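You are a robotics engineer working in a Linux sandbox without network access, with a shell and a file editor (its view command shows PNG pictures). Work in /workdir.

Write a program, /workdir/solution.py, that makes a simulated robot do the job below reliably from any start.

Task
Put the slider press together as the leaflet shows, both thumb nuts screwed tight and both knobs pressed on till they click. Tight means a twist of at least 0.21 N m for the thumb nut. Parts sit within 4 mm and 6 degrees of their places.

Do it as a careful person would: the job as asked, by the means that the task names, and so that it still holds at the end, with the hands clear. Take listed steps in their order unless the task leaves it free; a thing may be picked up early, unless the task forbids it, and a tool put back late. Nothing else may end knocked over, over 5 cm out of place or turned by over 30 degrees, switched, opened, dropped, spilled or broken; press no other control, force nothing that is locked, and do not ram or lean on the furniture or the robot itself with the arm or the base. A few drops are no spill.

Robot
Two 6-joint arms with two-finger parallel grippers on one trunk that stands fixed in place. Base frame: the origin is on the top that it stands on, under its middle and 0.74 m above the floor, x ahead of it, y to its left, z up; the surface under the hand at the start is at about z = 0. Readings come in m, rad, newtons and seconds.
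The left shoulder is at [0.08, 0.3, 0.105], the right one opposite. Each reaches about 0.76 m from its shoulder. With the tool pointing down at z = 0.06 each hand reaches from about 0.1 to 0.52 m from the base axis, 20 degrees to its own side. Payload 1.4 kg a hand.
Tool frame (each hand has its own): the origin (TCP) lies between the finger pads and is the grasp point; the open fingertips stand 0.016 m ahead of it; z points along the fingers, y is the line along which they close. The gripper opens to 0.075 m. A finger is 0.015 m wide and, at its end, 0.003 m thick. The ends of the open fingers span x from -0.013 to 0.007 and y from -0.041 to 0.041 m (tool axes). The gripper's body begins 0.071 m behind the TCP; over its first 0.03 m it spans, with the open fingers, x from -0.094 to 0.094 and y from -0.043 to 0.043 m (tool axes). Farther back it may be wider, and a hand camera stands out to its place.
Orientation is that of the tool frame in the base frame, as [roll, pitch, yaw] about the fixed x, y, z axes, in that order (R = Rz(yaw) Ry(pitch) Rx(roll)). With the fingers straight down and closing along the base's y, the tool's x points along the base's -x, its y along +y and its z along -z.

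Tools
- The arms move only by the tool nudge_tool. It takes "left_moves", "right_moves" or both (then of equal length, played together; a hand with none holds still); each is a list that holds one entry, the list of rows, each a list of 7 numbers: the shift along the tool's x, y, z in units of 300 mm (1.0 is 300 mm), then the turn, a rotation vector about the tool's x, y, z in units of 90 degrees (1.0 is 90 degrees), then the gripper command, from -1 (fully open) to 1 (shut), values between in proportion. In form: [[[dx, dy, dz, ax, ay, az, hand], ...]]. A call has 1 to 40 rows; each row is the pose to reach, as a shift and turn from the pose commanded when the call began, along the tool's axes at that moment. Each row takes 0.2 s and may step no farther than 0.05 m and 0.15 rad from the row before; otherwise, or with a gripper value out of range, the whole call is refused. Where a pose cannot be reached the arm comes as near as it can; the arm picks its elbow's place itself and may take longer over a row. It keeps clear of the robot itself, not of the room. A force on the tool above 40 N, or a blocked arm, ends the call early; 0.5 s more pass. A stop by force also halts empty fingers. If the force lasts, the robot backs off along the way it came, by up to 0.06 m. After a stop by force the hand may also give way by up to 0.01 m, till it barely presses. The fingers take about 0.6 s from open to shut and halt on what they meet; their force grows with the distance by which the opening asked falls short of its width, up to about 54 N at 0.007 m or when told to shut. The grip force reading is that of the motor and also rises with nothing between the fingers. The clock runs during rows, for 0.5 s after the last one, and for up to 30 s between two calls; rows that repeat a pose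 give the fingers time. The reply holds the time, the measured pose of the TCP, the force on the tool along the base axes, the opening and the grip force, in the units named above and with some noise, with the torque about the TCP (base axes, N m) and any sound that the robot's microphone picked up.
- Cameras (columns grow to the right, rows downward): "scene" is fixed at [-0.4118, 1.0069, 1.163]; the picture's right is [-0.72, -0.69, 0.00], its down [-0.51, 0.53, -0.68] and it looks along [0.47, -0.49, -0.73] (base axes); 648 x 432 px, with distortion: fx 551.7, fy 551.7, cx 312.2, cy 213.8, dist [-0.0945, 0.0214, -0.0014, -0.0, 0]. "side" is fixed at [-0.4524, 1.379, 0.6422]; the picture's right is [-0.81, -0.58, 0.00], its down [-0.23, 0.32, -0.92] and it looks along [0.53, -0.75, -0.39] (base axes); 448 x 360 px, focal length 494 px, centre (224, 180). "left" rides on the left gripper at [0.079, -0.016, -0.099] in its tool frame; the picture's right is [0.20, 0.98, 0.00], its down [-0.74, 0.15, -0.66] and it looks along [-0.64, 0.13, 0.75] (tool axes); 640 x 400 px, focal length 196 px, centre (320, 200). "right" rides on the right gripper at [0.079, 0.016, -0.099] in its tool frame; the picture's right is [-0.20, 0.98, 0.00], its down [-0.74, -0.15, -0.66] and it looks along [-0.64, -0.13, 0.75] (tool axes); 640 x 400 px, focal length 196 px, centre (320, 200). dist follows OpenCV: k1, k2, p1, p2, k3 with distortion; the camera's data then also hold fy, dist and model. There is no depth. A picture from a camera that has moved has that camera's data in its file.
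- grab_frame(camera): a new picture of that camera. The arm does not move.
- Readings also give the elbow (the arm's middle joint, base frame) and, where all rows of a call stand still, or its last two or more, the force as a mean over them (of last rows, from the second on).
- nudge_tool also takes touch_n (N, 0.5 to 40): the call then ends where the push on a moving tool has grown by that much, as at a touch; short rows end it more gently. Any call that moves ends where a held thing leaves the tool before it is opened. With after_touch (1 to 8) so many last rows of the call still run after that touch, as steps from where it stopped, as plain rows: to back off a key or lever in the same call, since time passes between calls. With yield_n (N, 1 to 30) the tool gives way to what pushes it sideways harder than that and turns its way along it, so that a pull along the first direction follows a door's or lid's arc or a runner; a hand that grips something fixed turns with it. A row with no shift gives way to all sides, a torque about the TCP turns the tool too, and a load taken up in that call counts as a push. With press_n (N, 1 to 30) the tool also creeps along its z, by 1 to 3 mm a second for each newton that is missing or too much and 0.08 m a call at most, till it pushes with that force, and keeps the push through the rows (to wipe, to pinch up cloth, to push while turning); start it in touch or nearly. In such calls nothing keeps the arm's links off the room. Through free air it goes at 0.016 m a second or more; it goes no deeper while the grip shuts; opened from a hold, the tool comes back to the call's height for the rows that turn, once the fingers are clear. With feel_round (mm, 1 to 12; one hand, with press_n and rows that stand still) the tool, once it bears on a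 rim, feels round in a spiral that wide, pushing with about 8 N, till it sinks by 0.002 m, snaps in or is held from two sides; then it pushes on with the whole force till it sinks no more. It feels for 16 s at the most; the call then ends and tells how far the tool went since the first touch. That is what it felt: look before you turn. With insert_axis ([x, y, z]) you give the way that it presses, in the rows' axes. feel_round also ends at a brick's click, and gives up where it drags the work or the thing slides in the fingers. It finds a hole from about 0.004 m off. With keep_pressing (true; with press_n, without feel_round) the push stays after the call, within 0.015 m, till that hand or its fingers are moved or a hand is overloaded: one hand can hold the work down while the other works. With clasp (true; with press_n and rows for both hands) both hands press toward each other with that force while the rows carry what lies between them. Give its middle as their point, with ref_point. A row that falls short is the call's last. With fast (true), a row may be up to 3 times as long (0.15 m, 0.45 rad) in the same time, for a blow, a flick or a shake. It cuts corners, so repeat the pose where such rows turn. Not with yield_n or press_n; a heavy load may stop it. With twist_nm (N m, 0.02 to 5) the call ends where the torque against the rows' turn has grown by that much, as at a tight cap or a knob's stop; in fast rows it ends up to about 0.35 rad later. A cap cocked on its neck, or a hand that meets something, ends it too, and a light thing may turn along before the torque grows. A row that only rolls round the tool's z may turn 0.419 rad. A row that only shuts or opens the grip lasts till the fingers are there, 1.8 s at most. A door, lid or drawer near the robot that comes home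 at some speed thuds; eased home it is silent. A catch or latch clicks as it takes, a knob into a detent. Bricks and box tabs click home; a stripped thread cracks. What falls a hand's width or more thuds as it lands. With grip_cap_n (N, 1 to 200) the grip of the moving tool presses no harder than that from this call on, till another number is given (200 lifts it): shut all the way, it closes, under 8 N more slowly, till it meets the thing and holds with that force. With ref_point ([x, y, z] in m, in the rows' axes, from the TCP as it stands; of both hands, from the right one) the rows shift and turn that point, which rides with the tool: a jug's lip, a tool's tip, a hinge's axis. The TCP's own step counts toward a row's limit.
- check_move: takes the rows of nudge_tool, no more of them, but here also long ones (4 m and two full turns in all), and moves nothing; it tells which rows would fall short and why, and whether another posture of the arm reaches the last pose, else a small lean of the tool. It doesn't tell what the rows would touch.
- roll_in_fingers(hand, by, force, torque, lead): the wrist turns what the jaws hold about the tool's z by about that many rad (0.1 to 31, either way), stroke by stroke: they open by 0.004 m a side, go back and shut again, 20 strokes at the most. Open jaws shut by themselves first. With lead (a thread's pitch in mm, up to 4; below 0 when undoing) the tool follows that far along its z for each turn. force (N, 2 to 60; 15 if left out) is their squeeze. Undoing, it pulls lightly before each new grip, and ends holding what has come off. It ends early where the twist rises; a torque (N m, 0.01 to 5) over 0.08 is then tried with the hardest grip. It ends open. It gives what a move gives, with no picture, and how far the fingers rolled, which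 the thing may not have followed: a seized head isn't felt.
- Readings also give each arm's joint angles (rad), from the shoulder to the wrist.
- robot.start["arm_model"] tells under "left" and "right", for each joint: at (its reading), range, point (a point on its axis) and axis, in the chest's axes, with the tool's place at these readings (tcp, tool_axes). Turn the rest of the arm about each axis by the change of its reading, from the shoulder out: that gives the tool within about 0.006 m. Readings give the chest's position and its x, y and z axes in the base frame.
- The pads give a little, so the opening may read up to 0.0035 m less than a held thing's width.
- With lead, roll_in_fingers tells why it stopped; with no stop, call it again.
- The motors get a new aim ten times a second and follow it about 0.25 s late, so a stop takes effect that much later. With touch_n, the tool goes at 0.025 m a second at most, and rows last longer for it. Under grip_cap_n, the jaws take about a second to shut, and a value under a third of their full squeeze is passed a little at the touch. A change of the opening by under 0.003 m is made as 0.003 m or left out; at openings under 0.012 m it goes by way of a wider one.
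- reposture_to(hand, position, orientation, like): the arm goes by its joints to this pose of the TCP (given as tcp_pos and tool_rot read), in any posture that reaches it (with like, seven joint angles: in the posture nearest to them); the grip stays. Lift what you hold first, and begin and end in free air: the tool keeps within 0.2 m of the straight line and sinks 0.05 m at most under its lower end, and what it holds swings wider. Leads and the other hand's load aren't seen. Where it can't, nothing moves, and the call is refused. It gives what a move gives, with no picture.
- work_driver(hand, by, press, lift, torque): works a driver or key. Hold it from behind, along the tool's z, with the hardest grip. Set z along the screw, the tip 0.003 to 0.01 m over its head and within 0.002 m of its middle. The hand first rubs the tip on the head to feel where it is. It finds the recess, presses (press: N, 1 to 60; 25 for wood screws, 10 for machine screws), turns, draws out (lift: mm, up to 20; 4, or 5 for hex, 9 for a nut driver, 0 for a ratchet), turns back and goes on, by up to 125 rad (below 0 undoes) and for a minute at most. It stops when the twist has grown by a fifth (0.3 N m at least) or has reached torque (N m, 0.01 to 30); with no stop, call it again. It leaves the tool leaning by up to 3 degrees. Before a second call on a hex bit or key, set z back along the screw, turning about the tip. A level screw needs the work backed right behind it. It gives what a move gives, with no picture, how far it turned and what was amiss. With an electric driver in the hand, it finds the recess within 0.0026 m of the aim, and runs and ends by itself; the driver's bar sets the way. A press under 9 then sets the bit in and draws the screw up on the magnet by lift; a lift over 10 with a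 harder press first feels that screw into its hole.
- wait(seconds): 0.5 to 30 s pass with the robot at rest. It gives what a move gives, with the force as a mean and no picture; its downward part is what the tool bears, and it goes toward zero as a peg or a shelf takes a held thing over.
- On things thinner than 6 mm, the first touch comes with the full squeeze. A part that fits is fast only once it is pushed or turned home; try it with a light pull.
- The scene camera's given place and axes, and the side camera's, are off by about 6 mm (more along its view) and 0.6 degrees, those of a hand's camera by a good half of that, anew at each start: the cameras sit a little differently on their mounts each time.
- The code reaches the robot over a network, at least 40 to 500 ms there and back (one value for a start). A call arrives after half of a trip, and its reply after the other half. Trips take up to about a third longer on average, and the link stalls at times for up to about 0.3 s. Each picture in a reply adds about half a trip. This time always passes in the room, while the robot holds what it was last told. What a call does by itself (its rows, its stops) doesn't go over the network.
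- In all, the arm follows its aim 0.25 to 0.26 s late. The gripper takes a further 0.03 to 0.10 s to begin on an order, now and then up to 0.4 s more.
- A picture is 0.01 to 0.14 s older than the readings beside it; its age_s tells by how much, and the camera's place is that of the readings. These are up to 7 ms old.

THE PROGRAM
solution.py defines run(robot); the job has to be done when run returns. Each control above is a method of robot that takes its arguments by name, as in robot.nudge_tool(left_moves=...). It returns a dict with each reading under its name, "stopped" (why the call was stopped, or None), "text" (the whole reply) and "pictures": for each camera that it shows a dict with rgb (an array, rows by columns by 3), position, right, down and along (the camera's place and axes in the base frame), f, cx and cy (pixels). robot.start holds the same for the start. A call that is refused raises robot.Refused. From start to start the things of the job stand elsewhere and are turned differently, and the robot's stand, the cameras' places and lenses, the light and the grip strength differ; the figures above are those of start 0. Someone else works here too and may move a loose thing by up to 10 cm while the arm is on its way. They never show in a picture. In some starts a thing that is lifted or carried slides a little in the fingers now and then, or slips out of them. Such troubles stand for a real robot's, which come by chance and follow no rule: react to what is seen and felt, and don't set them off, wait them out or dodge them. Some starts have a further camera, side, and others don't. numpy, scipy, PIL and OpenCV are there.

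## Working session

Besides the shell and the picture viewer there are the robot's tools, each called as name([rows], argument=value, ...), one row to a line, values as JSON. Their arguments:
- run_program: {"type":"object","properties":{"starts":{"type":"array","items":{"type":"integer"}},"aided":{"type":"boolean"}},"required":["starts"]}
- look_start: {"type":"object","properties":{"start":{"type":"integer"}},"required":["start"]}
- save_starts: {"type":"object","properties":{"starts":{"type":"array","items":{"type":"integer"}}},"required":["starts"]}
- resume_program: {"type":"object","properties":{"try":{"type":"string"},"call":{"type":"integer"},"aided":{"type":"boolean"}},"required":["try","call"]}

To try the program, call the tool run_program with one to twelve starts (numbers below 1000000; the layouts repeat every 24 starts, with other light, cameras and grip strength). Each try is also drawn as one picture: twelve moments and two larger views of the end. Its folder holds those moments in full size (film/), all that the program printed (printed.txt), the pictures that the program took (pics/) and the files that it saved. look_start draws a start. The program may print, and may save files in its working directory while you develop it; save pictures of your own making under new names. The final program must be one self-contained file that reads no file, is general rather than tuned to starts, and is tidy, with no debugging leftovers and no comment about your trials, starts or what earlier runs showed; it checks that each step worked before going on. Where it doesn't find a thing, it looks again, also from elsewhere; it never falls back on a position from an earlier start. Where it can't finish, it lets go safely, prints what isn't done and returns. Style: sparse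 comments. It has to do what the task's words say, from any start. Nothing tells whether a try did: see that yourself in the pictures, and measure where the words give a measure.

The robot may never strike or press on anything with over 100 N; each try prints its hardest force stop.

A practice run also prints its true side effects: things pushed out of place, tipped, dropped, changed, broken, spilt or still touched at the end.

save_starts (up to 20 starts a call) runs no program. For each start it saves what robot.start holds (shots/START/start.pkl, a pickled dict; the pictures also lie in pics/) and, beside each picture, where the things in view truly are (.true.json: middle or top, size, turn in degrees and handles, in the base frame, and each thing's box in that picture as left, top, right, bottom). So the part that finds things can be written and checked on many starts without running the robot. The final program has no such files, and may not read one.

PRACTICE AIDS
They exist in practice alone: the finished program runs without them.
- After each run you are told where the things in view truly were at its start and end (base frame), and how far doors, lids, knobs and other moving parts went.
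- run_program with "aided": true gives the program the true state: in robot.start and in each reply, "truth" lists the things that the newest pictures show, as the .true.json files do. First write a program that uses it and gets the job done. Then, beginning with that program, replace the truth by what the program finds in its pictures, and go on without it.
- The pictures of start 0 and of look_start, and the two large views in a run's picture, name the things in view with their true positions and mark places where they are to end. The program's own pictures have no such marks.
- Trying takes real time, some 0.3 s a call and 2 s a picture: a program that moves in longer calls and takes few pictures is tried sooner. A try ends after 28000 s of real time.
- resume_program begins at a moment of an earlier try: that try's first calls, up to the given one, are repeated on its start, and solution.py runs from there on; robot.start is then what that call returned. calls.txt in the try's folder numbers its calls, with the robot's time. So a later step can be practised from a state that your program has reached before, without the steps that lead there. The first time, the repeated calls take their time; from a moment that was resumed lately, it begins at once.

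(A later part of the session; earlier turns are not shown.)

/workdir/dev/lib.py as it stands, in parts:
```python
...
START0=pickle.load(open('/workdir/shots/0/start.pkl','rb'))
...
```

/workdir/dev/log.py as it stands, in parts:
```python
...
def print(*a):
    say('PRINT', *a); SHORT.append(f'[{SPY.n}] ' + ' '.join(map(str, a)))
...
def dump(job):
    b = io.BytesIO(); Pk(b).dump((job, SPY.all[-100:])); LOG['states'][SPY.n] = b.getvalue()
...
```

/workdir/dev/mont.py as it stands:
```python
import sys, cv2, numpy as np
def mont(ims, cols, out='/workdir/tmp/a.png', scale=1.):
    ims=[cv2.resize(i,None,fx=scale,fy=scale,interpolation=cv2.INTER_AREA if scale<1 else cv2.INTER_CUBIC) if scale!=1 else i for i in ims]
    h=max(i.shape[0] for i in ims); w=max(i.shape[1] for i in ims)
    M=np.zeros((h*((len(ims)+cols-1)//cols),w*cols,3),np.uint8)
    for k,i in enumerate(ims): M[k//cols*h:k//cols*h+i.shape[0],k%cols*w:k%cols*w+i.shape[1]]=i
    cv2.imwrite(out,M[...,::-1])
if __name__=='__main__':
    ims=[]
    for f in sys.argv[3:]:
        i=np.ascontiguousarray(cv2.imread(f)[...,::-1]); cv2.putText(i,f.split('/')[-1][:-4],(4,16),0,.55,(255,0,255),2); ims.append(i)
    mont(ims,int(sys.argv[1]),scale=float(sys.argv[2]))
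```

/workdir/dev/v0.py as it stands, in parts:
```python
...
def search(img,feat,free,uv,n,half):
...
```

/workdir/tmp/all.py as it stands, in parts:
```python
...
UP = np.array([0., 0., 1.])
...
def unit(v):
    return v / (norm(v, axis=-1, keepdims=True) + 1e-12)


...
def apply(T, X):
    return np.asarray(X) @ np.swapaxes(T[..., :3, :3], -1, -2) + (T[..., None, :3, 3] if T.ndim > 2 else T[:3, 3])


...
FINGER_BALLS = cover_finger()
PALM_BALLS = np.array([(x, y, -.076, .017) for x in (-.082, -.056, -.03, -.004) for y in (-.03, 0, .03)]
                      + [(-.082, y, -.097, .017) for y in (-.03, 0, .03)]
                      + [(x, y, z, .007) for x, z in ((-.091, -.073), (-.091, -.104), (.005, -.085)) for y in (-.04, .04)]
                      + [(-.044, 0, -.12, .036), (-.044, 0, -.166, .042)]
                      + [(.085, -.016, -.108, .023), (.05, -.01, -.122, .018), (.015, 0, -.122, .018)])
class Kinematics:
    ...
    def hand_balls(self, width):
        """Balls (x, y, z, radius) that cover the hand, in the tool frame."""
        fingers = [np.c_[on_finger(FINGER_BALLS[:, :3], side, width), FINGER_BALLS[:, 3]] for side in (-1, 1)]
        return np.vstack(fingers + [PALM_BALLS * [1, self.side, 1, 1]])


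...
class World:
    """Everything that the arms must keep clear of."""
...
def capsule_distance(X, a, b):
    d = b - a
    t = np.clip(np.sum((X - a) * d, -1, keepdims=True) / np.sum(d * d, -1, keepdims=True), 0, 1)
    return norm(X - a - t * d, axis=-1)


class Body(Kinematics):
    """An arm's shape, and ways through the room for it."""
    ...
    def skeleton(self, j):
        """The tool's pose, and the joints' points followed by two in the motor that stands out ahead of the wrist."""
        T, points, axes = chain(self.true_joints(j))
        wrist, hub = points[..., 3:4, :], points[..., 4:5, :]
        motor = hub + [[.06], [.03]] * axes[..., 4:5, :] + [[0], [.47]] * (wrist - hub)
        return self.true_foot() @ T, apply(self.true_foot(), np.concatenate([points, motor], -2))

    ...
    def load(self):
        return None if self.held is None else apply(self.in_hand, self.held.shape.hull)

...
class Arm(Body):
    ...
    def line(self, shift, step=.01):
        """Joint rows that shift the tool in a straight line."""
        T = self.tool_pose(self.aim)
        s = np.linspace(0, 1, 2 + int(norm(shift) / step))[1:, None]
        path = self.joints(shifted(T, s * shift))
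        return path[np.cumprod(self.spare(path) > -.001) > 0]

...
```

```bash
cd /workdir/dev; cat > t_self2.py <<'E'
from lib import *
import re,collections
D=pickle.load(open('/workdir/runs/026_start1/self.pkl','rb'))
W=World(); L,Rr=[Body(START0,n,W) for n in('left','right')]
C=collections.Counter(); good=[];bad=[]
for o in D:
    m=re.search(r'\(row (\d+): (.*?); short by ([\d.]+)',o['text']); why=m[2] if m else o['text'][:40]; C[why]+=1
    k=int(m[1])-1 if m else len(o['path'])
    good+=[(o['other'],j,o['w']) for j in o['path'][7:max(k-1,0)]]
    if m and 'meet' in why: bad.append((o['other'],o['path'][k],o['w'],why))
print(C); Q=Rr.skeleton(D[0]['oj'])[1]
pickle.dump((good,bad,D[0]['oj']),open('../tmp/self.pkl','wb'))
nf=2*len(FINGER_BALLS); grp=np.r_[[0]*nf,[1]*(len(PALM_BALLS)-5),2,2,3,3,3]
def d(o,j,w):
    T,P=L.skeleton(j); H=L.hand_balls(w); X=apply(T,H[:,:3]); q=Q if o else P
    return np.array([[ (capsule_distance(X,q[k],q[k+1])-H[:,3])[grp==g].min() for g in range(4)] for k in (0,1)]).ravel()*1e3
for o in (False,True):
    G=np.array([d(*g) for g in good if g[0]==o]); B=np.array([d(*b[:3]) for b in bad if b[0]==o])
    print('other' if o else 'own',len(G),len(B),'columns: foot x (finger palm motor camera), upper x (...)'); print(' least good',G.min(0).round())
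    k=(B-G.min(0)).argmin(1)
    for c in range(8):
        if (k==c).any(): print('  ',c,(k==c).sum(),np.percentile(B[k==c,c],[5,25,50,75,95,100]).round())
E
python3 t_self2.py
```

```text
Counter({"the arm would meet the robot's body": 678, 'the arm would meet the other arm': 147, 'joint 6 at its end (1 is at the shoulder)': 37, 'every row is in reach': 32, 'joint 4 at its end (1 is at the shoulder)': 5, 'the arm is stretched': 1})
own 7683 555 columns: foot x (finger palm motor camera), upper x (...)
 least good [39. 44. 66. 38. 44. 45. 66. 29.]
   0 21 [ 35.  38.  45.  52. 101. 106.]
   1 2 [35. 37. 39. 41. 42. 43.]
   2 48 [ 67.  76.  82.  97. 114. 146.]
   3 41 [ 35.  40.  48.  62. 120. 138.]
   4 331 [ 39.  44.  56.  72. 110. 171.]
   5 34 [40. 48. 54. 61. 88. 99.]
   6 1 [188. 188. 188. 188. 188. 188.]
   7 77 [ 25.  31.  38.  72. 111. 146.]
other 4581 270 columns: foot x (finger palm motor camera), upper x (...)
 least good [47. 60. 99. 46. 35. 41. 78. 31.]
   0 87 [ 44.  53.  81. 202. 221. 236.]
   1 9 [ 55.  60.  80. 110. 183. 190.]
   2 11 [109. 113. 134. 155. 250. 251.]
   3 4 [34. 39. 49. 60. 67. 68.]
   4 115 [ 26.  32.  39.  52. 205. 226.]
   5 8 [32. 35. 47. 50. 69. 79.]
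   6 30 [ 78.  83.  88.  98. 251. 258.]
   7 6 [22. 25. 25. 36. 56. 62.]
```

```bash
cd /workdir/dev; cat > t_self3.py <<'E'
from lib import *
import re
from scipy.optimize import minimize
D=pickle.load(open('/workdir/runs/026_start1/self.pkl','rb'))
W=World(); L,Rr=[Body(START0,n,W) for n in('left','right')]; oj=D[0]['oj']
S_=[]
for o in D:
    m=re.search(r'\(row (\d+): (.*?); short by ([\d.]+)',o['text']); k=int(m[1])-1 if m else len(o['path'])
    if k<10: continue
    if m and 'meet' in m[2]: S_.append((o['other'],o['path'][k],o['w'],1))
    for b in (1,2): S_.append((o['other'],o['path'][k-b],o['w'],0))
oth=np.array([s[0] for s in S_]); J=np.array([s[1] for s in S_]); y=np.array([s[3] for s in S_]); T,P=L.skeleton(J)
H=np.array([L.hand_balls(s[2]) for s in S_]); X=np.einsum('nij,nkj->nki',T[:,:3,:3],H[...,:3])+T[:,None,:3,3]; r=H[...,3]
Q=np.where(oth[:,None,None],Rr.skeleton(oj)[1],P); sw=np.where(oth,oj[0],J[:,0]); out=np.c_[np.cos(sw),np.sin(sw),0*sw]; side=np.cross(UP,out)
up=unit(Q[:,2]-Q[:,1]); fw=np.cross(side,up)
A=np.einsum('nki,nij->nkj',X-Q[:,None,0],np.stack([out,side,0*out+UP],-1)); B=np.einsum('nki,nij->nkj',X-Q[:,None,1],np.stack([fw,side,up],-1))
pickle.dump((oth,y,A,B,r,X-Q[:,None,0]),open('../tmp/self3.pkl','wb'))
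print(len(y),y.sum())
# carve picture: free balls of good samples, slices in the swing frame and in the upper arm frame
im=np.full((2*420,4*420,3),255,np.uint8)
def draw(i,j,Z,ax,sel,off):
    g=(y==0)[:,None]&sel
    for p,rr in zip(Z[g],r[g]): cv2.circle(im[i*420:i*420+420,j*420:j*420+420],(int(210+1500*p[ax[0]]),int(off-1500*p[ax[1]])),max(1,int(1500*rr*.8)),(150,200,255),-1)
    v=im[i*420:i*420+420,j*420:j*420+420]
    for t in np.arange(-.14,.3,.02): cv2.line(v,(int(210+1500*t),0),(int(210+1500*t),420),(0,0,0) if abs(t)<1e-6 else (190,190,190)); cv2.line(v,(0,int(off-1500*t)),(420,int(off-1500*t)),(0,0,0) if abs(t)<1e-6 else (190,190,190))
    v[:,:2]=0
for j,(z0,z1) in enumerate(((0,.02),(.03,.055),(.07,.12))): draw(0,j,A,(0,1),(A[...,2]>z0)&(A[...,2]<z1),210)
draw(0,3,A,(0,2),np.abs(A[...,1])<.02,400)
for j,(z0,z1) in enumerate(((.04,.08),(.09,.15),(.16,.24))): draw(1,j,B,(0,1),(B[...,2]>z0)&(B[...,2]<z1),210)
draw(1,3,B,(0,2),np.abs(B[...,1])<.02,380)
cv2.imwrite('../tmp/a.png',cv2.resize(im,None,fx=.75,fy=.75,interpolation=cv2.INTER_AREA)[...,::-1])
E
python3 t_self3.py
```

```text
2248 728
```

View /workdir/tmp/a.png

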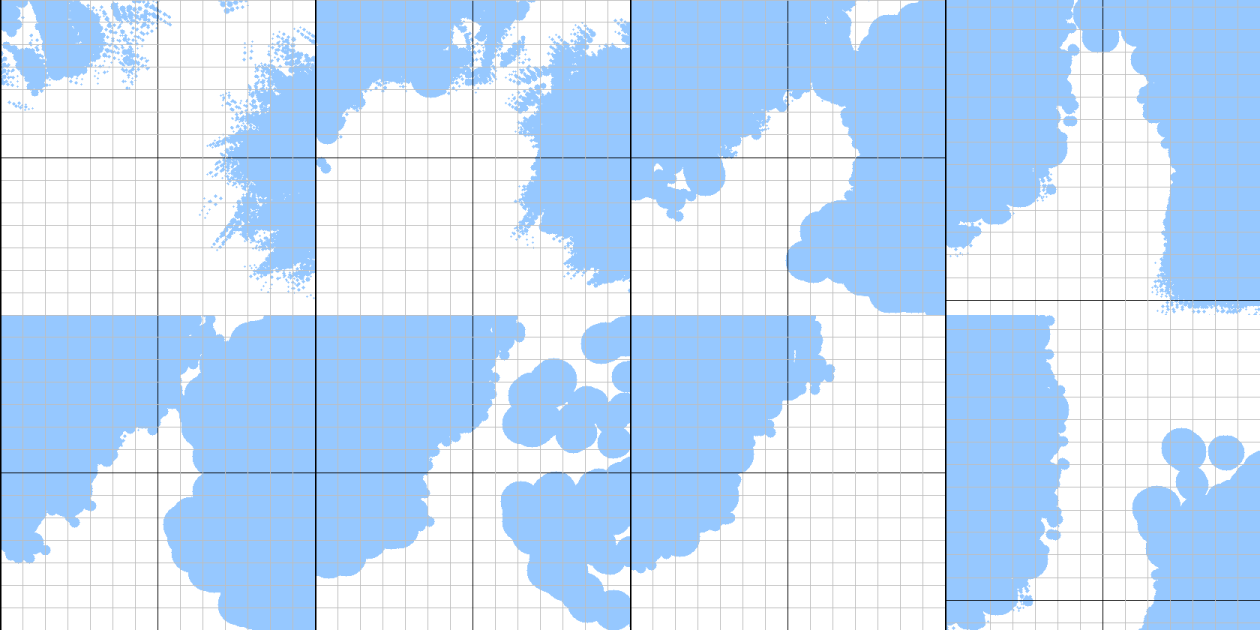

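```bash
cd /workdir; ls; ls src dev; wc -l src/*.py; cat src/f_world.py
```

```text
dev
pics
runs
shots
solution.py
src
start0
tmp
dev:
armfit.py
ba.py
bench.py
build.py
core0.py
crops.py
dbg.py
e.py
e1.py
e10.py
e11.py
e12.py
e13.py
e2.py
e3.py
e4.py
e5.py
e6.py
e6a.py
e7.py
e8.py
e9.py
ed.py
lib.py
log.py
mem.sh
mont.py
t1.py
t2.py
t_b1.py
t_b2.py
t_b3.py
t_b4.py
t_b5.py
t_b96.py
t_br.py
t_cal.py
t_carve.py
t_case.py
t_cov.py
t_dim2.py
t_dim3.py
t_dim4.py
t_dim5.py
t_dims.py
t_f0.py
t_f1.py
t_f2.py
t_feat.py
t_find.py
t_foot.py
t_geo.py
t_held.py
t_hit.py
t_id.py
t_inf.py
t_kin.py
t_leaf.py
t_mem.py
t_mos.py
t_plan.py
t_prof.py
t_self.py
t_self2.py
t_self3.py
t_shape.py
t_tw.py
t_v.py
t_v2.py
v0.py
x_self.py

src:
a_geom.py
b_arm.py
c_vision.py
d_calib.py
e_parts.py
f_world.py
g_motion.py
h_fit.py
i_find.py
j_plan.py
m_look.py
n_job.py
   163 src/a_geom.py
   138 src/b_arm.py
   144 src/c_vision.py
   159 src/d_calib.py
   173 src/e_parts.py
   188 src/f_world.py
   140 src/g_motion.py
    50 src/h_fit.py
   248 src/i_find.py
   229 src/j_plan.py
   162 src/m_look.py
   371 src/n_job.py
  2165 total


# ---------------------------------------------------------------- collisions

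WALL_X, BENCH_FRONT, BENCH_HALF, REACH = .77, -.06, .63, .67
MAST = Thing(Round('mast', None, [(55, 0), (55, 800)]), np.eye(4))
ARM_FOOT = Block('arm foot', (.04, .1), .02)
PLATE = Block('base plate', BASE_HALF, BASE_TOP - BASE_BOTTOM)
LEAFLET, LEAFLET_SLOPE = Block('leaflet', (.162, .21), .1), deg(55.3)


class World:
    """Everything that the arms must keep clear of."""

    def __init__(self):
        self.arms, self.heard = [], ''
        self.base, self.fixed, self.leaflet, self.press, self.boards, self.parts = None, [MAST], [], [], [], []

    @property
    def things(self):
        return self.fixed + self.leaflet + self.boards + self.press + self.parts

    @property
    def assembly(self):
        return self.press + [part for part in self.parts if part.fitted]

    def loose(self, shape=None):
        return [part for part in self.parts if not part.fitted and shape in (None, part.shape)]

    def set_base(self, T):
        for thing in self.assembly:
            thing.T = T @ inv(self.base) @ thing.T
        self.base = T
        self.press = [Thing(PLATE, shifted(T, BASE_BOTTOM * UP))] + [
            Thing(shape, T @ pose(p=[0, side * y, 0])) for shape, y in ((POST, POST_Y), (PAD, PAD_Y)) for side in (-1, 1)]

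    def missing(self):
        shapes = list(KIT)
        for part in self.parts:
            shapes.remove(part.shape)
        return shapes

    def gaps(self, X, radii=0., ignore=(), reach=.05):
        """Distances of balls from the room and the things in it; exact up to reach."""
        radii = np.broadcast_to(radii, X.shape[:-1])
        gap = np.minimum(X[..., 2], WALL_X - X[..., 0]) - radii
        x, y, z = (np.ascontiguousarray(c) for c in np.moveaxis(X, -1, 0))
        for thing in self.things:
            if thing not in ignore:
                (x0, y0, _), (x1, y1, z1) = thing.bounds
                near = np.maximum(np.maximum(np.maximum(x0 - x, x - x1), np.maximum(y0 - y, y - y1)), z - z1) < radii + reach
                if near.any():
                    gap[near] = np.minimum(gap[near], thing.distance(X[near]) - radii[near])
        return gap

    def floor(self, X):
        """The height of what a loose part would lie on at these places."""
        height = np.zeros(X.shape[:-1])
        for thing in self.boards + self.assembly:
            near = np.hypot(*np.moveaxis(X[..., :2] - thing.T[:2, 3], -1, 0)) < thing.shape.radius
            if near.any():
                height[near] = np.maximum(height[near], thing.T[2, 3] + thing.shape.top(apply(inv(thing.T), X[near])))
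        return height

    def level(self, places, radius):
        return np.ptp(self.floor(places[..., None, :] + circle_outline(0, radius, UP)[0]), axis=-1) == 0

    def on_bench(self, X, margin=0.):
        reached = np.min([norm(X - arm.foot[:3, 3], axis=-1) for arm in self.arms], 0) < REACH
        return reached & (X[..., 0] > BENCH_FRONT + margin) & (np.abs(X[..., 1] - self.base[1, 3]) < BENCH_HALF - margin)

    def lay(self, shape, R, places):
        """The poses of a shape, turned by R, let down with its bulk over each place."""
        hull = (shape.hull - shape.bulk) @ R.T
        hull = hull[hull[:, 2] < hull[:, 2].min() + BASE_TOP]
        places = np.atleast_2d(places) * [1, 1, 0]
        heights = (self.floor(places[:, None] + hull) - hull[:, 2]).max(1)
        return pose(R, places + heights[:, None] * UP - R @ shape.bulk)


def capsule_distance(X, a, b):
    d = b - a
    t = np.clip(np.sum((X - a) * d, -1, keepdims=True) / np.sum(d * d, -1, keepdims=True), 0, 1)
    return norm(X - a - t * d, axis=-1)


class Body(Kinematics):
    """An arm's shape, and ways through the room for it."""

    def __init__(self, start, name, world):
        super().__init__(start, name)
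        self.world = world
        self.held, self.in_hand, self.gripped = None, None, None
        self.parked = np.array([self.side * 1.3, -.1, 1.55, 1., 0, 0])
        self.barred = [np.full(6, 9.)]
        world.arms.append(self)
        world.fixed.append(Thing(ARM_FOOT, self.foot))

    def skeleton(self, j):
        """The tool's pose, and the joints' points followed by two in the motor that stands out ahead of the wrist."""
        T, points, axes = chain(self.true_joints(j))
        wrist, hub = points[..., 3:4, :], points[..., 4:5, :]
        motor = hub + [[.06], [.03]] * axes[..., 4:5, :] + [[0], [.47]] * (wrist - hub)
        return self.true_foot() @ T, apply(self.true_foot(), np.concatenate([points, motor], -2))

    def from_barred(self, j):
        """How far joints are from those at which the arm has been stopped."""
        return norm(j[..., None, :] - self.barred, axis=-1).min(-1)

    def clearance(self, j, width, ignore=(), load=None, reach=.05):
        """The least gap between the arm, with the load's points (tool frame), and anything else."""
        T, P = self.skeleton(np.atleast_2d(j))
        hand = self.hand_balls(width)
        if load is not None:
            hand = np.vstack([hand, np.c_[load, np.zeros(len(load))]])
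        s = np.linspace(1, 0, 6, endpoint=False)[:, None]
        links = [P[:, None, k] * (1 - s) + P[:, None, k + 1] * s for k in (2, 1)]
        X = np.concatenate([apply(T, hand[:, :3]), P[:, 6:]] + links, 1)
        radii = np.r_[hand[:, 3], [.046] * 2, [.048] * 12]
        gap = self.world.gaps(X, radii, (*ignore, self.held), reach)
        n = len(hand)
        for k, thickness in ((0, .07), (1, .066)):
            own = capsule_distance(X[:, :n], P[:, None, k], P[:, None, k + 1]) - thickness - radii[:n]
            gap[:, :n] = np.minimum(gap[:, :n], own)
        gap = gap.min(1)
        for other in self.world.arms:
            if other is not self:
                U, Q = other.skeleton(other.parked)
                Q = np.vstack([Q[:5], apply(U, [[0, 0, -.09], [0, 0, 0]])])
                big = radii > .005
                for a, b, thickness in zip(Q, Q[1:], (.07, .066, .06, .06, .1, .1)):
                    gap = np.minimum(gap, (capsule_distance(X[:, big], a, b) - radii[big]).min(1) - thickness)
        return gap

    def load(self):
        return None if self.held is None else apply(self.in_hand, self.held.shape.hull)

    def between(self, a, b, step):
        """Joint rows from a to b in which no part of the hand goes much farther than step."""
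        probe = chain(a + (b - a) * np.linspace(0, 1, 9)[:, None])[0]
        turns = np.arccos(np.clip((np.sum(probe[1:, :3, :3] * probe[:-1, :3, :3], (1, 2)) - 1) / 2, -1, 1))
        length = 8 * np.maximum(norm(np.diff(probe[:, :3, 3], axis=0), axis=1), .36 * turns).max()
        return a + (b - a) * np.linspace(0, 1, 2 + int(length / step))[1:, None]

    def route(self, start, goal, width, ignore=(), margin=.025):
        """Joint waypoints to the goal that keep the margin, or near both ends what gap these leave."""
        load, rng = self.load(), np.random.default_rng(0)
        ends = np.array([start, goal])
        end_gaps, end_poses = self.clearance(ends, width, ignore, load), self.tool_pose(ends)
        marks = np.array([[0, 0, 0], [.085, 0, -.1], [-.09, 0, -.07]])

        def free(j):
            away = norm(apply(self.tool_pose(j), marks)[:, None] - apply(end_poses, marks), axis=-1).max(-1)
            needed = np.minimum(margin, (end_gaps - .002 + .1 * np.maximum(away - .02, 0)).min(1))
            unbarred = self.from_barred(j) > min(.25, self.from_barred(ends).min() - .03)
            return unbarred & (self.clearance(j, width, ignore, load, margin) > needed)

        nodes, known = ends, {}
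        for spread in (0, .25, .5, .9):
            if spread:
                lifted = [self.joints(shifted(T, z * UP)) for T in end_poses for z in (.03, .07, .12)]
                mix = rng.choice([0, 0, .3, .5, .7, 1, 1], 80)[:, None]
                extra = start + (goal - start) * mix + spread * (rng.normal(size=(80, 6)) * [.4, .4, .5, .5, .4, 1]
                                                                 - [0, .6, .4, 0, 0, 0])
                extra = np.vstack([lifted, extra])
                extra = extra[self.spare(extra) > .02]
                nodes = np.vstack([nodes, extra[free(extra)][:30]]) if len(extra) else nodes
            cost = norm((nodes[:, None] - nodes) * [2, 2, 1.5, 1, 1, .5], axis=-1) + .1
            for _ in range(150):
                for (a, b), good in known.items():
                    if not good:
                        cost[a, b] = cost[b, a] = 0
                length, before = dijkstra(cost, indices=0, return_predecessors=True)
                if np.isinf(length[1]):
                    break
                way = [1]
                while way[0]:
                    way.insert(0, before[way[0]])
                for a, b in zip(way, way[1:]):
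                    if (a, b) not in known:
                        known[a, b] = free(self.between(nodes[a], nodes[b], .018)).all()
                    if not known[a, b]:
                        break
                else:
                    return nodes[way[1:]]
        if margin > .01:
            return self.route(start, goal, width, ignore, .008)
        raise Trouble(f'no free way for the {self.name} arm')
```

```bash
cd /workdir; cat src/b_arm.py; cat dev/x_self.py; cat dev/t_self3.py
```

```text
# ---------------------------------------------------------------- arms

class Trouble(Exception):
    """A step did not work."""


class Astray(Trouble):
    """The bench is not as it was thought to be."""


class Lost(Trouble):
    """A part is no longer where it was thought to be."""

    def __init__(self, part, why):
        super().__init__(f'a {part.shape.name} {why}')
        self.part = part


# What separates the true arm from its readings: foot pose, joint zeros, sag per N m,
# play (swing, lean, roll) and the camera's seat, each with its expected spread.
FOOT, ZERO, SAG, PLAY, SEAT = slice(0, 6), slice(6, 12), slice(12, 16), slice(16, 19), slice(19, 25)
SPREAD = np.r_[[.008] * 3, [.02] * 3, [.03] * 6, .002, .004, .01, .02, [.002, .003, .004], [.0004] * 3, [.008] * 3]

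# A finger in slices: z, far edge (x) and thickness; its near edge is at FINGER_FRONT.
FINGER = np.array([[.016, -.004, .0025], [-.009, -.025, .0068], [-.04, -.055, .0188], [-.053, -.094, .025],
                   [-.072, -.094, .025]])
FINGER_FRONT, OPEN = .007, .075


def on_finger(X, side, width):
    return X * [1, side, 1] + [0, side * width / 2, 0]


def cover_finger():
    balls, z = [], .0147
    while z > -.068:
        back, r = (np.interp(-z, -FINGER[:, 0], c) for c in (FINGER[:, 1], FINGER[:, 2] / 2))
        count = 2 + int((FINGER_FRONT - back - 2 * r) / max(.007, 1.8 * r))
        balls += [(x, r, z, r) for x in np.linspace(back + r, FINGER_FRONT - r, count)]
        z -= max(.006, 1.5 * r)
    return np.array(balls + [(x, y, z, .006) for x in (-.092, .005) for y, z in ((.002, -.055), (.023, -.055), (.023, -.07))])


FINGER_BALLS = cover_finger()
PALM_BALLS = np.array([(x, y, -.076, .017) for x in (-.082, -.056, -.03, -.004) for y in (-.03, 0, .03)]
                      + [(-.082, y, -.097, .017) for y in (-.03, 0, .03)]
                      + [(x, y, z, .007) for x, z in ((-.091, -.073), (-.091, -.104), (.005, -.085)) for y in (-.04, .04)]
                      + [(-.044, 0, -.12, .036), (-.044, 0, -.166, .042)]
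                      + [(.085, -.016, -.108, .023), (.05, -.01, -.122, .018), (.015, 0, -.122, .018)])


class Kinematics:
    def __init__(self, start, name):
        self.name, self.side = name, 1 if name == 'left' else -1
        model = start['arm_model'][name]
        self.foot = pose(p=[model['point'][0][0], model['point'][0][1], 0])
        ends = np.array([self.own_joints(q) for q in np.array(model['range']).T])
        self.low, self.high = ends.min(0), ends.max(0)
        self.error = np.zeros(len(SPREAD))
        self.swung = 0.
        self.j = None
        self.read(start)
        picture = start['pictures'][name]
        U, _, V = np.linalg.svd(np.array([picture['right'], picture['down'], picture['along']]).T)
        self.camera_seat = inv(self.reading) @ pose(U @ V, picture['position'])

    def own_joints(self, q):
        return np.array([-self.side * q[0], q[1], q[3], q[4], self.side * (q[5] - np.pi / 2), self.side * q[6]])

    def read(self, reply):
        roll, pitch, yaw = reply[self.name + '_tool_rot']
        self.reading = pose(about(2, yaw) @ about(1, pitch) @ about(0, roll), reply[self.name + '_tcp_pos'])
        j = self.own_joints(reply[self.name + '_joint angles'])
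        T, points, axes = chain(j)
        weight = np.array([5., 5, 5, 1, 1, 1])
        J = jacobian(points, axes, T[:3, 3]) * weight[:, None]
        j = j + np.linalg.solve(J.T @ J + np.eye(6), J.T @ (weight * motion(self.foot @ T, self.reading)))
        if self.j is not None:
            self.swung = np.clip(self.swung + (j[0] - self.j[0]) / .004, -1, 1)
        self.j = j
        self.width = reply[self.name + '_grip_width']

    @staticmethod
    def slack(j, swung=0.):
        """How each joint answers to its zero, sag and play."""
        torque = gravity_torque(j)
        M = np.zeros(np.shape(j) + (13,))
        M[..., range(6), range(6)] = 1
        M[..., range(1, 5), range(6, 10)] = torque[..., 1:5] - [5, 6, 1, 0]
        M[..., 0, 10] = swung
        M[..., [4, 5], [11, 12]] = np.tanh(torque[..., 4:] / .04)
        return M

    def true_foot(self):
        return moved(self.foot, self.error[FOOT])

    def true_joints(self, j, swung=0.):
        return j + self.slack(j, swung) @ self.error[6:19]

    def tool_pose(self, j, swung=0.):
        return self.true_foot() @ chain(self.true_joints(j, swung))[0]

    def joints(self, T):
        """The readings at which the tool truly stands at T; nan where it cannot."""
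        true = joints_for(inv(self.true_foot()) @ T)
        j = true - self.error[ZERO]
        for _ in range(2):
            j = j + true - self.true_joints(j)
        return j

    def spare(self, j):
        """Distance from the nearest joint limit or from the stretched elbow."""
        low = np.maximum(self.low, [-9, -9, FOREARM_BEND + .25, -9, -9, -9])
        return np.nan_to_num(np.minimum(j - low, self.high - j).min(-1), nan=-1.)

    def camera_in_tool(self):
        return moved(np.eye(4), self.error[SEAT]) @ self.camera_seat

    def camera_pose(self, j, swung):
        """The camera's true pose, and its derivative by the arm's errors."""
        slack, foot = self.slack(j, swung), self.true_foot()
        T, points, axes = chain(j + slack @ self.error[6:19])
        T = foot @ T
        C = T @ self.camera_in_tool()
        J = np.zeros((6, len(SPREAD)))
        J[:, FOOT] = np.eye(6)
        J[:3, 3:6] = np.cross(np.eye(3), C[:3, 3] - foot[:3, 3]).T
        J[:, 6:19] = jacobian(apply(foot, points), axes @ foot[:3, :3].T, C[:3, 3]) @ slack
        J[:, SEAT] = np.kron(np.eye(2), T[:3, :3])
        J[:3, 22:] = np.cross(T[:3, :3].T, C[:3, 3] - T[:3, 3]).T
        return C, J

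    def hand_balls(self, width):
        """Balls (x, y, z, radius) that cover the hand, in the tool frame."""
        fingers = [np.c_[on_finger(FINGER_BALLS[:, :3], side, width), FINGER_BALLS[:, 3]] for side in (-1, 1)]
        return np.vstack(fingers + [PALM_BALLS * [1, self.side, 1, 1]])
import pickle
def run(robot):
    W = World(); L, Rr = [Arm(robot, n, W) for n in ('left', 'right')]
    rng = np.random.default_rng(0); out = []
    for a in (L, Rr): a.lift(.05, .03)
    Rr.play(Rr.between(Rr.aim, Rr.parked, .04))
    n = 0
    while n < 900:
        other = n % 3 == 2
        if other:
            b = rng.uniform(-.3, 1.8); d = np.array([np.cos(b), np.sin(b), 0]); z = rng.uniform(.01, .25)
            R = tool(-np.pi / 2 + rng.uniform(-.6, .6), rng.uniform(0, .9), rng.uniform(-2, 2)); c = Rr.foot[:3, 3]; rs = np.linspace(.24, .03, 32)
        else:
            b = rng.uniform(-1.8, 1.8); d = np.array([np.cos(b), np.sin(b), 0]); z = rng.choice([rng.uniform(.012, .04), rng.uniform(.01, .2)])
            R = tool(b + rng.uniform(-1.5, 1.5), rng.uniform(-.8, .4), rng.uniform(-3, 3)); c = L.foot[:3, 3]; rs = np.linspace(.2, .04, 32)
        J = L.joints(pose(R, c + rs[:, None] * d + z * UP)); J = J[np.cumprod(L.spare(J) > .02) > 0]
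        if len(J) < 6: continue
        T, P = L.skeleton(J); H = L.hand_balls(.05); X = apply(T, H[:, :3])
        Q = Rr.skeleton(Rr.j)[1][None] if other else P
        g = np.min([(capsule_distance(X, Q[:, None, k], Q[:, None, k + 1]) - H[:, 3]).min(1) for k in (0, 1)], 0)
        if g[0] < .09 or g.min() > .062: continue
        path = np.vstack([L.aim + (J[0] - L.aim) * np.linspace(0, 1, 9)[1:-1, None], J]); w = rng.choice([.04, .075])
        rows = [[*(D[:3, 3] / .3).tolist(), *(rotvec(D[:3, :3]) / (np.pi / 2)).tolist(), float(1 - 2 * w / OPEN)] for D in inv(chain(L.aim)[0]) @ chain(path)[0]]
        try: r = robot.check_move(left_moves=[rows])
        except robot.Refused as e: r = dict(text='REFUSED ' + str(e))
        out.append(dict(other=other, path=path, w=w, text=r['text'], oj=Rr.j)); n += 1
    pickle.dump(out, open('self.pkl', 'wb'))
    for o in out[:3]: print(o['text'][:500])
from lib import *
import re
from scipy.optimize import minimize
D=pickle.load(open('/workdir/runs/026_start1/self.pkl','rb'))
W=World(); L,Rr=[Body(START0,n,W) for n in('left','right')]; oj=D[0]['oj']
S_=[]
for o in D:
    m=re.search(r'\(row (\d+): (.*?); short by ([\d.]+)',o['text']); k=int(m[1])-1 if m else len(o['path'])
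    if k<10: continue
    if m and 'meet' in m[2]: S_.append((o['other'],o['path'][k],o['w'],1))
    for b in (1,2): S_.append((o['other'],o['path'][k-b],o['w'],0))
oth=np.array([s[0] for s in S_]); J=np.array([s[1] for s in S_]); y=np.array([s[3] for s in S_]); T,P=L.skeleton(J)
H=np.array([L.hand_balls(s[2]) for s in S_]); X=np.einsum('nij,nkj->nki',T[:,:3,:3],H[...,:3])+T[:,None,:3,3]; r=H[...,3]
Q=np.where(oth[:,None,None],Rr.skeleton(oj)[1],P); sw=np.where(oth,oj[0],J[:,0]); out=np.c_[np.cos(sw),np.sin(sw),0*sw]; side=np.cross(UP,out)
up=unit(Q[:,2]-Q[:,1]); fw=np.cross(side,up)
A=np.einsum('nki,nij->nkj',X-Q[:,None,0],np.stack([out,side,0*out+UP],-1)); B=np.einsum('nki,nij->nkj',X-Q[:,None,1],np.stack([fw,side,up],-1))
pickle.dump((oth,y,A,B,r,X-Q[:,None,0]),open('../tmp/self3.pkl','wb'))
print(len(y),y.sum())
# carve picture: free balls of good samples, slices in the swing frame and in the upper arm frame
im=np.full((2*420,4*420,3),255,np.uint8)
def draw(i,j,Z,ax,sel,off):
    g=(y==0)[:,None]&sel
    for p,rr in zip(Z[g],r[g]): cv2.circle(im[i*420:i*420+420,j*420:j*420+420],(int(210+1500*p[ax[0]]),int(off-1500*p[ax[1]])),max(1,int(1500*rr*.8)),(150,200,255),-1)
    v=im[i*420:i*420+420,j*420:j*420+420]
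    for t in np.arange(-.14,.3,.02): cv2.line(v,(int(210+1500*t),0),(int(210+1500*t),420),(0,0,0) if abs(t)<1e-6 else (190,190,190)); cv2.line(v,(0,int(off-1500*t)),(420,int(off-1500*t)),(0,0,0) if abs(t)<1e-6 else (190,190,190))
    v[:,:2]=0
for j,(z0,z1) in enumerate(((0,.02),(.03,.055),(.07,.12))): draw(0,j,A,(0,1),(A[...,2]>z0)&(A[...,2]<z1),210)
draw(0,3,A,(0,2),np.abs(A[...,1])<.02,400)
for j,(z0,z1) in enumerate(((.04,.08),(.09,.15),(.16,.24))): draw(1,j,B,(0,1),(B[...,2]>z0)&(B[...,2]<z1),210)
draw(1,3,B,(0,2),np.abs(B[...,1])<.02,380)
cv2.imwrite('../tmp/a.png',cv2.resize(im,None,fx=.75,fy=.75,interpolation=cv2.INTER_AREA)[...,::-1])
```

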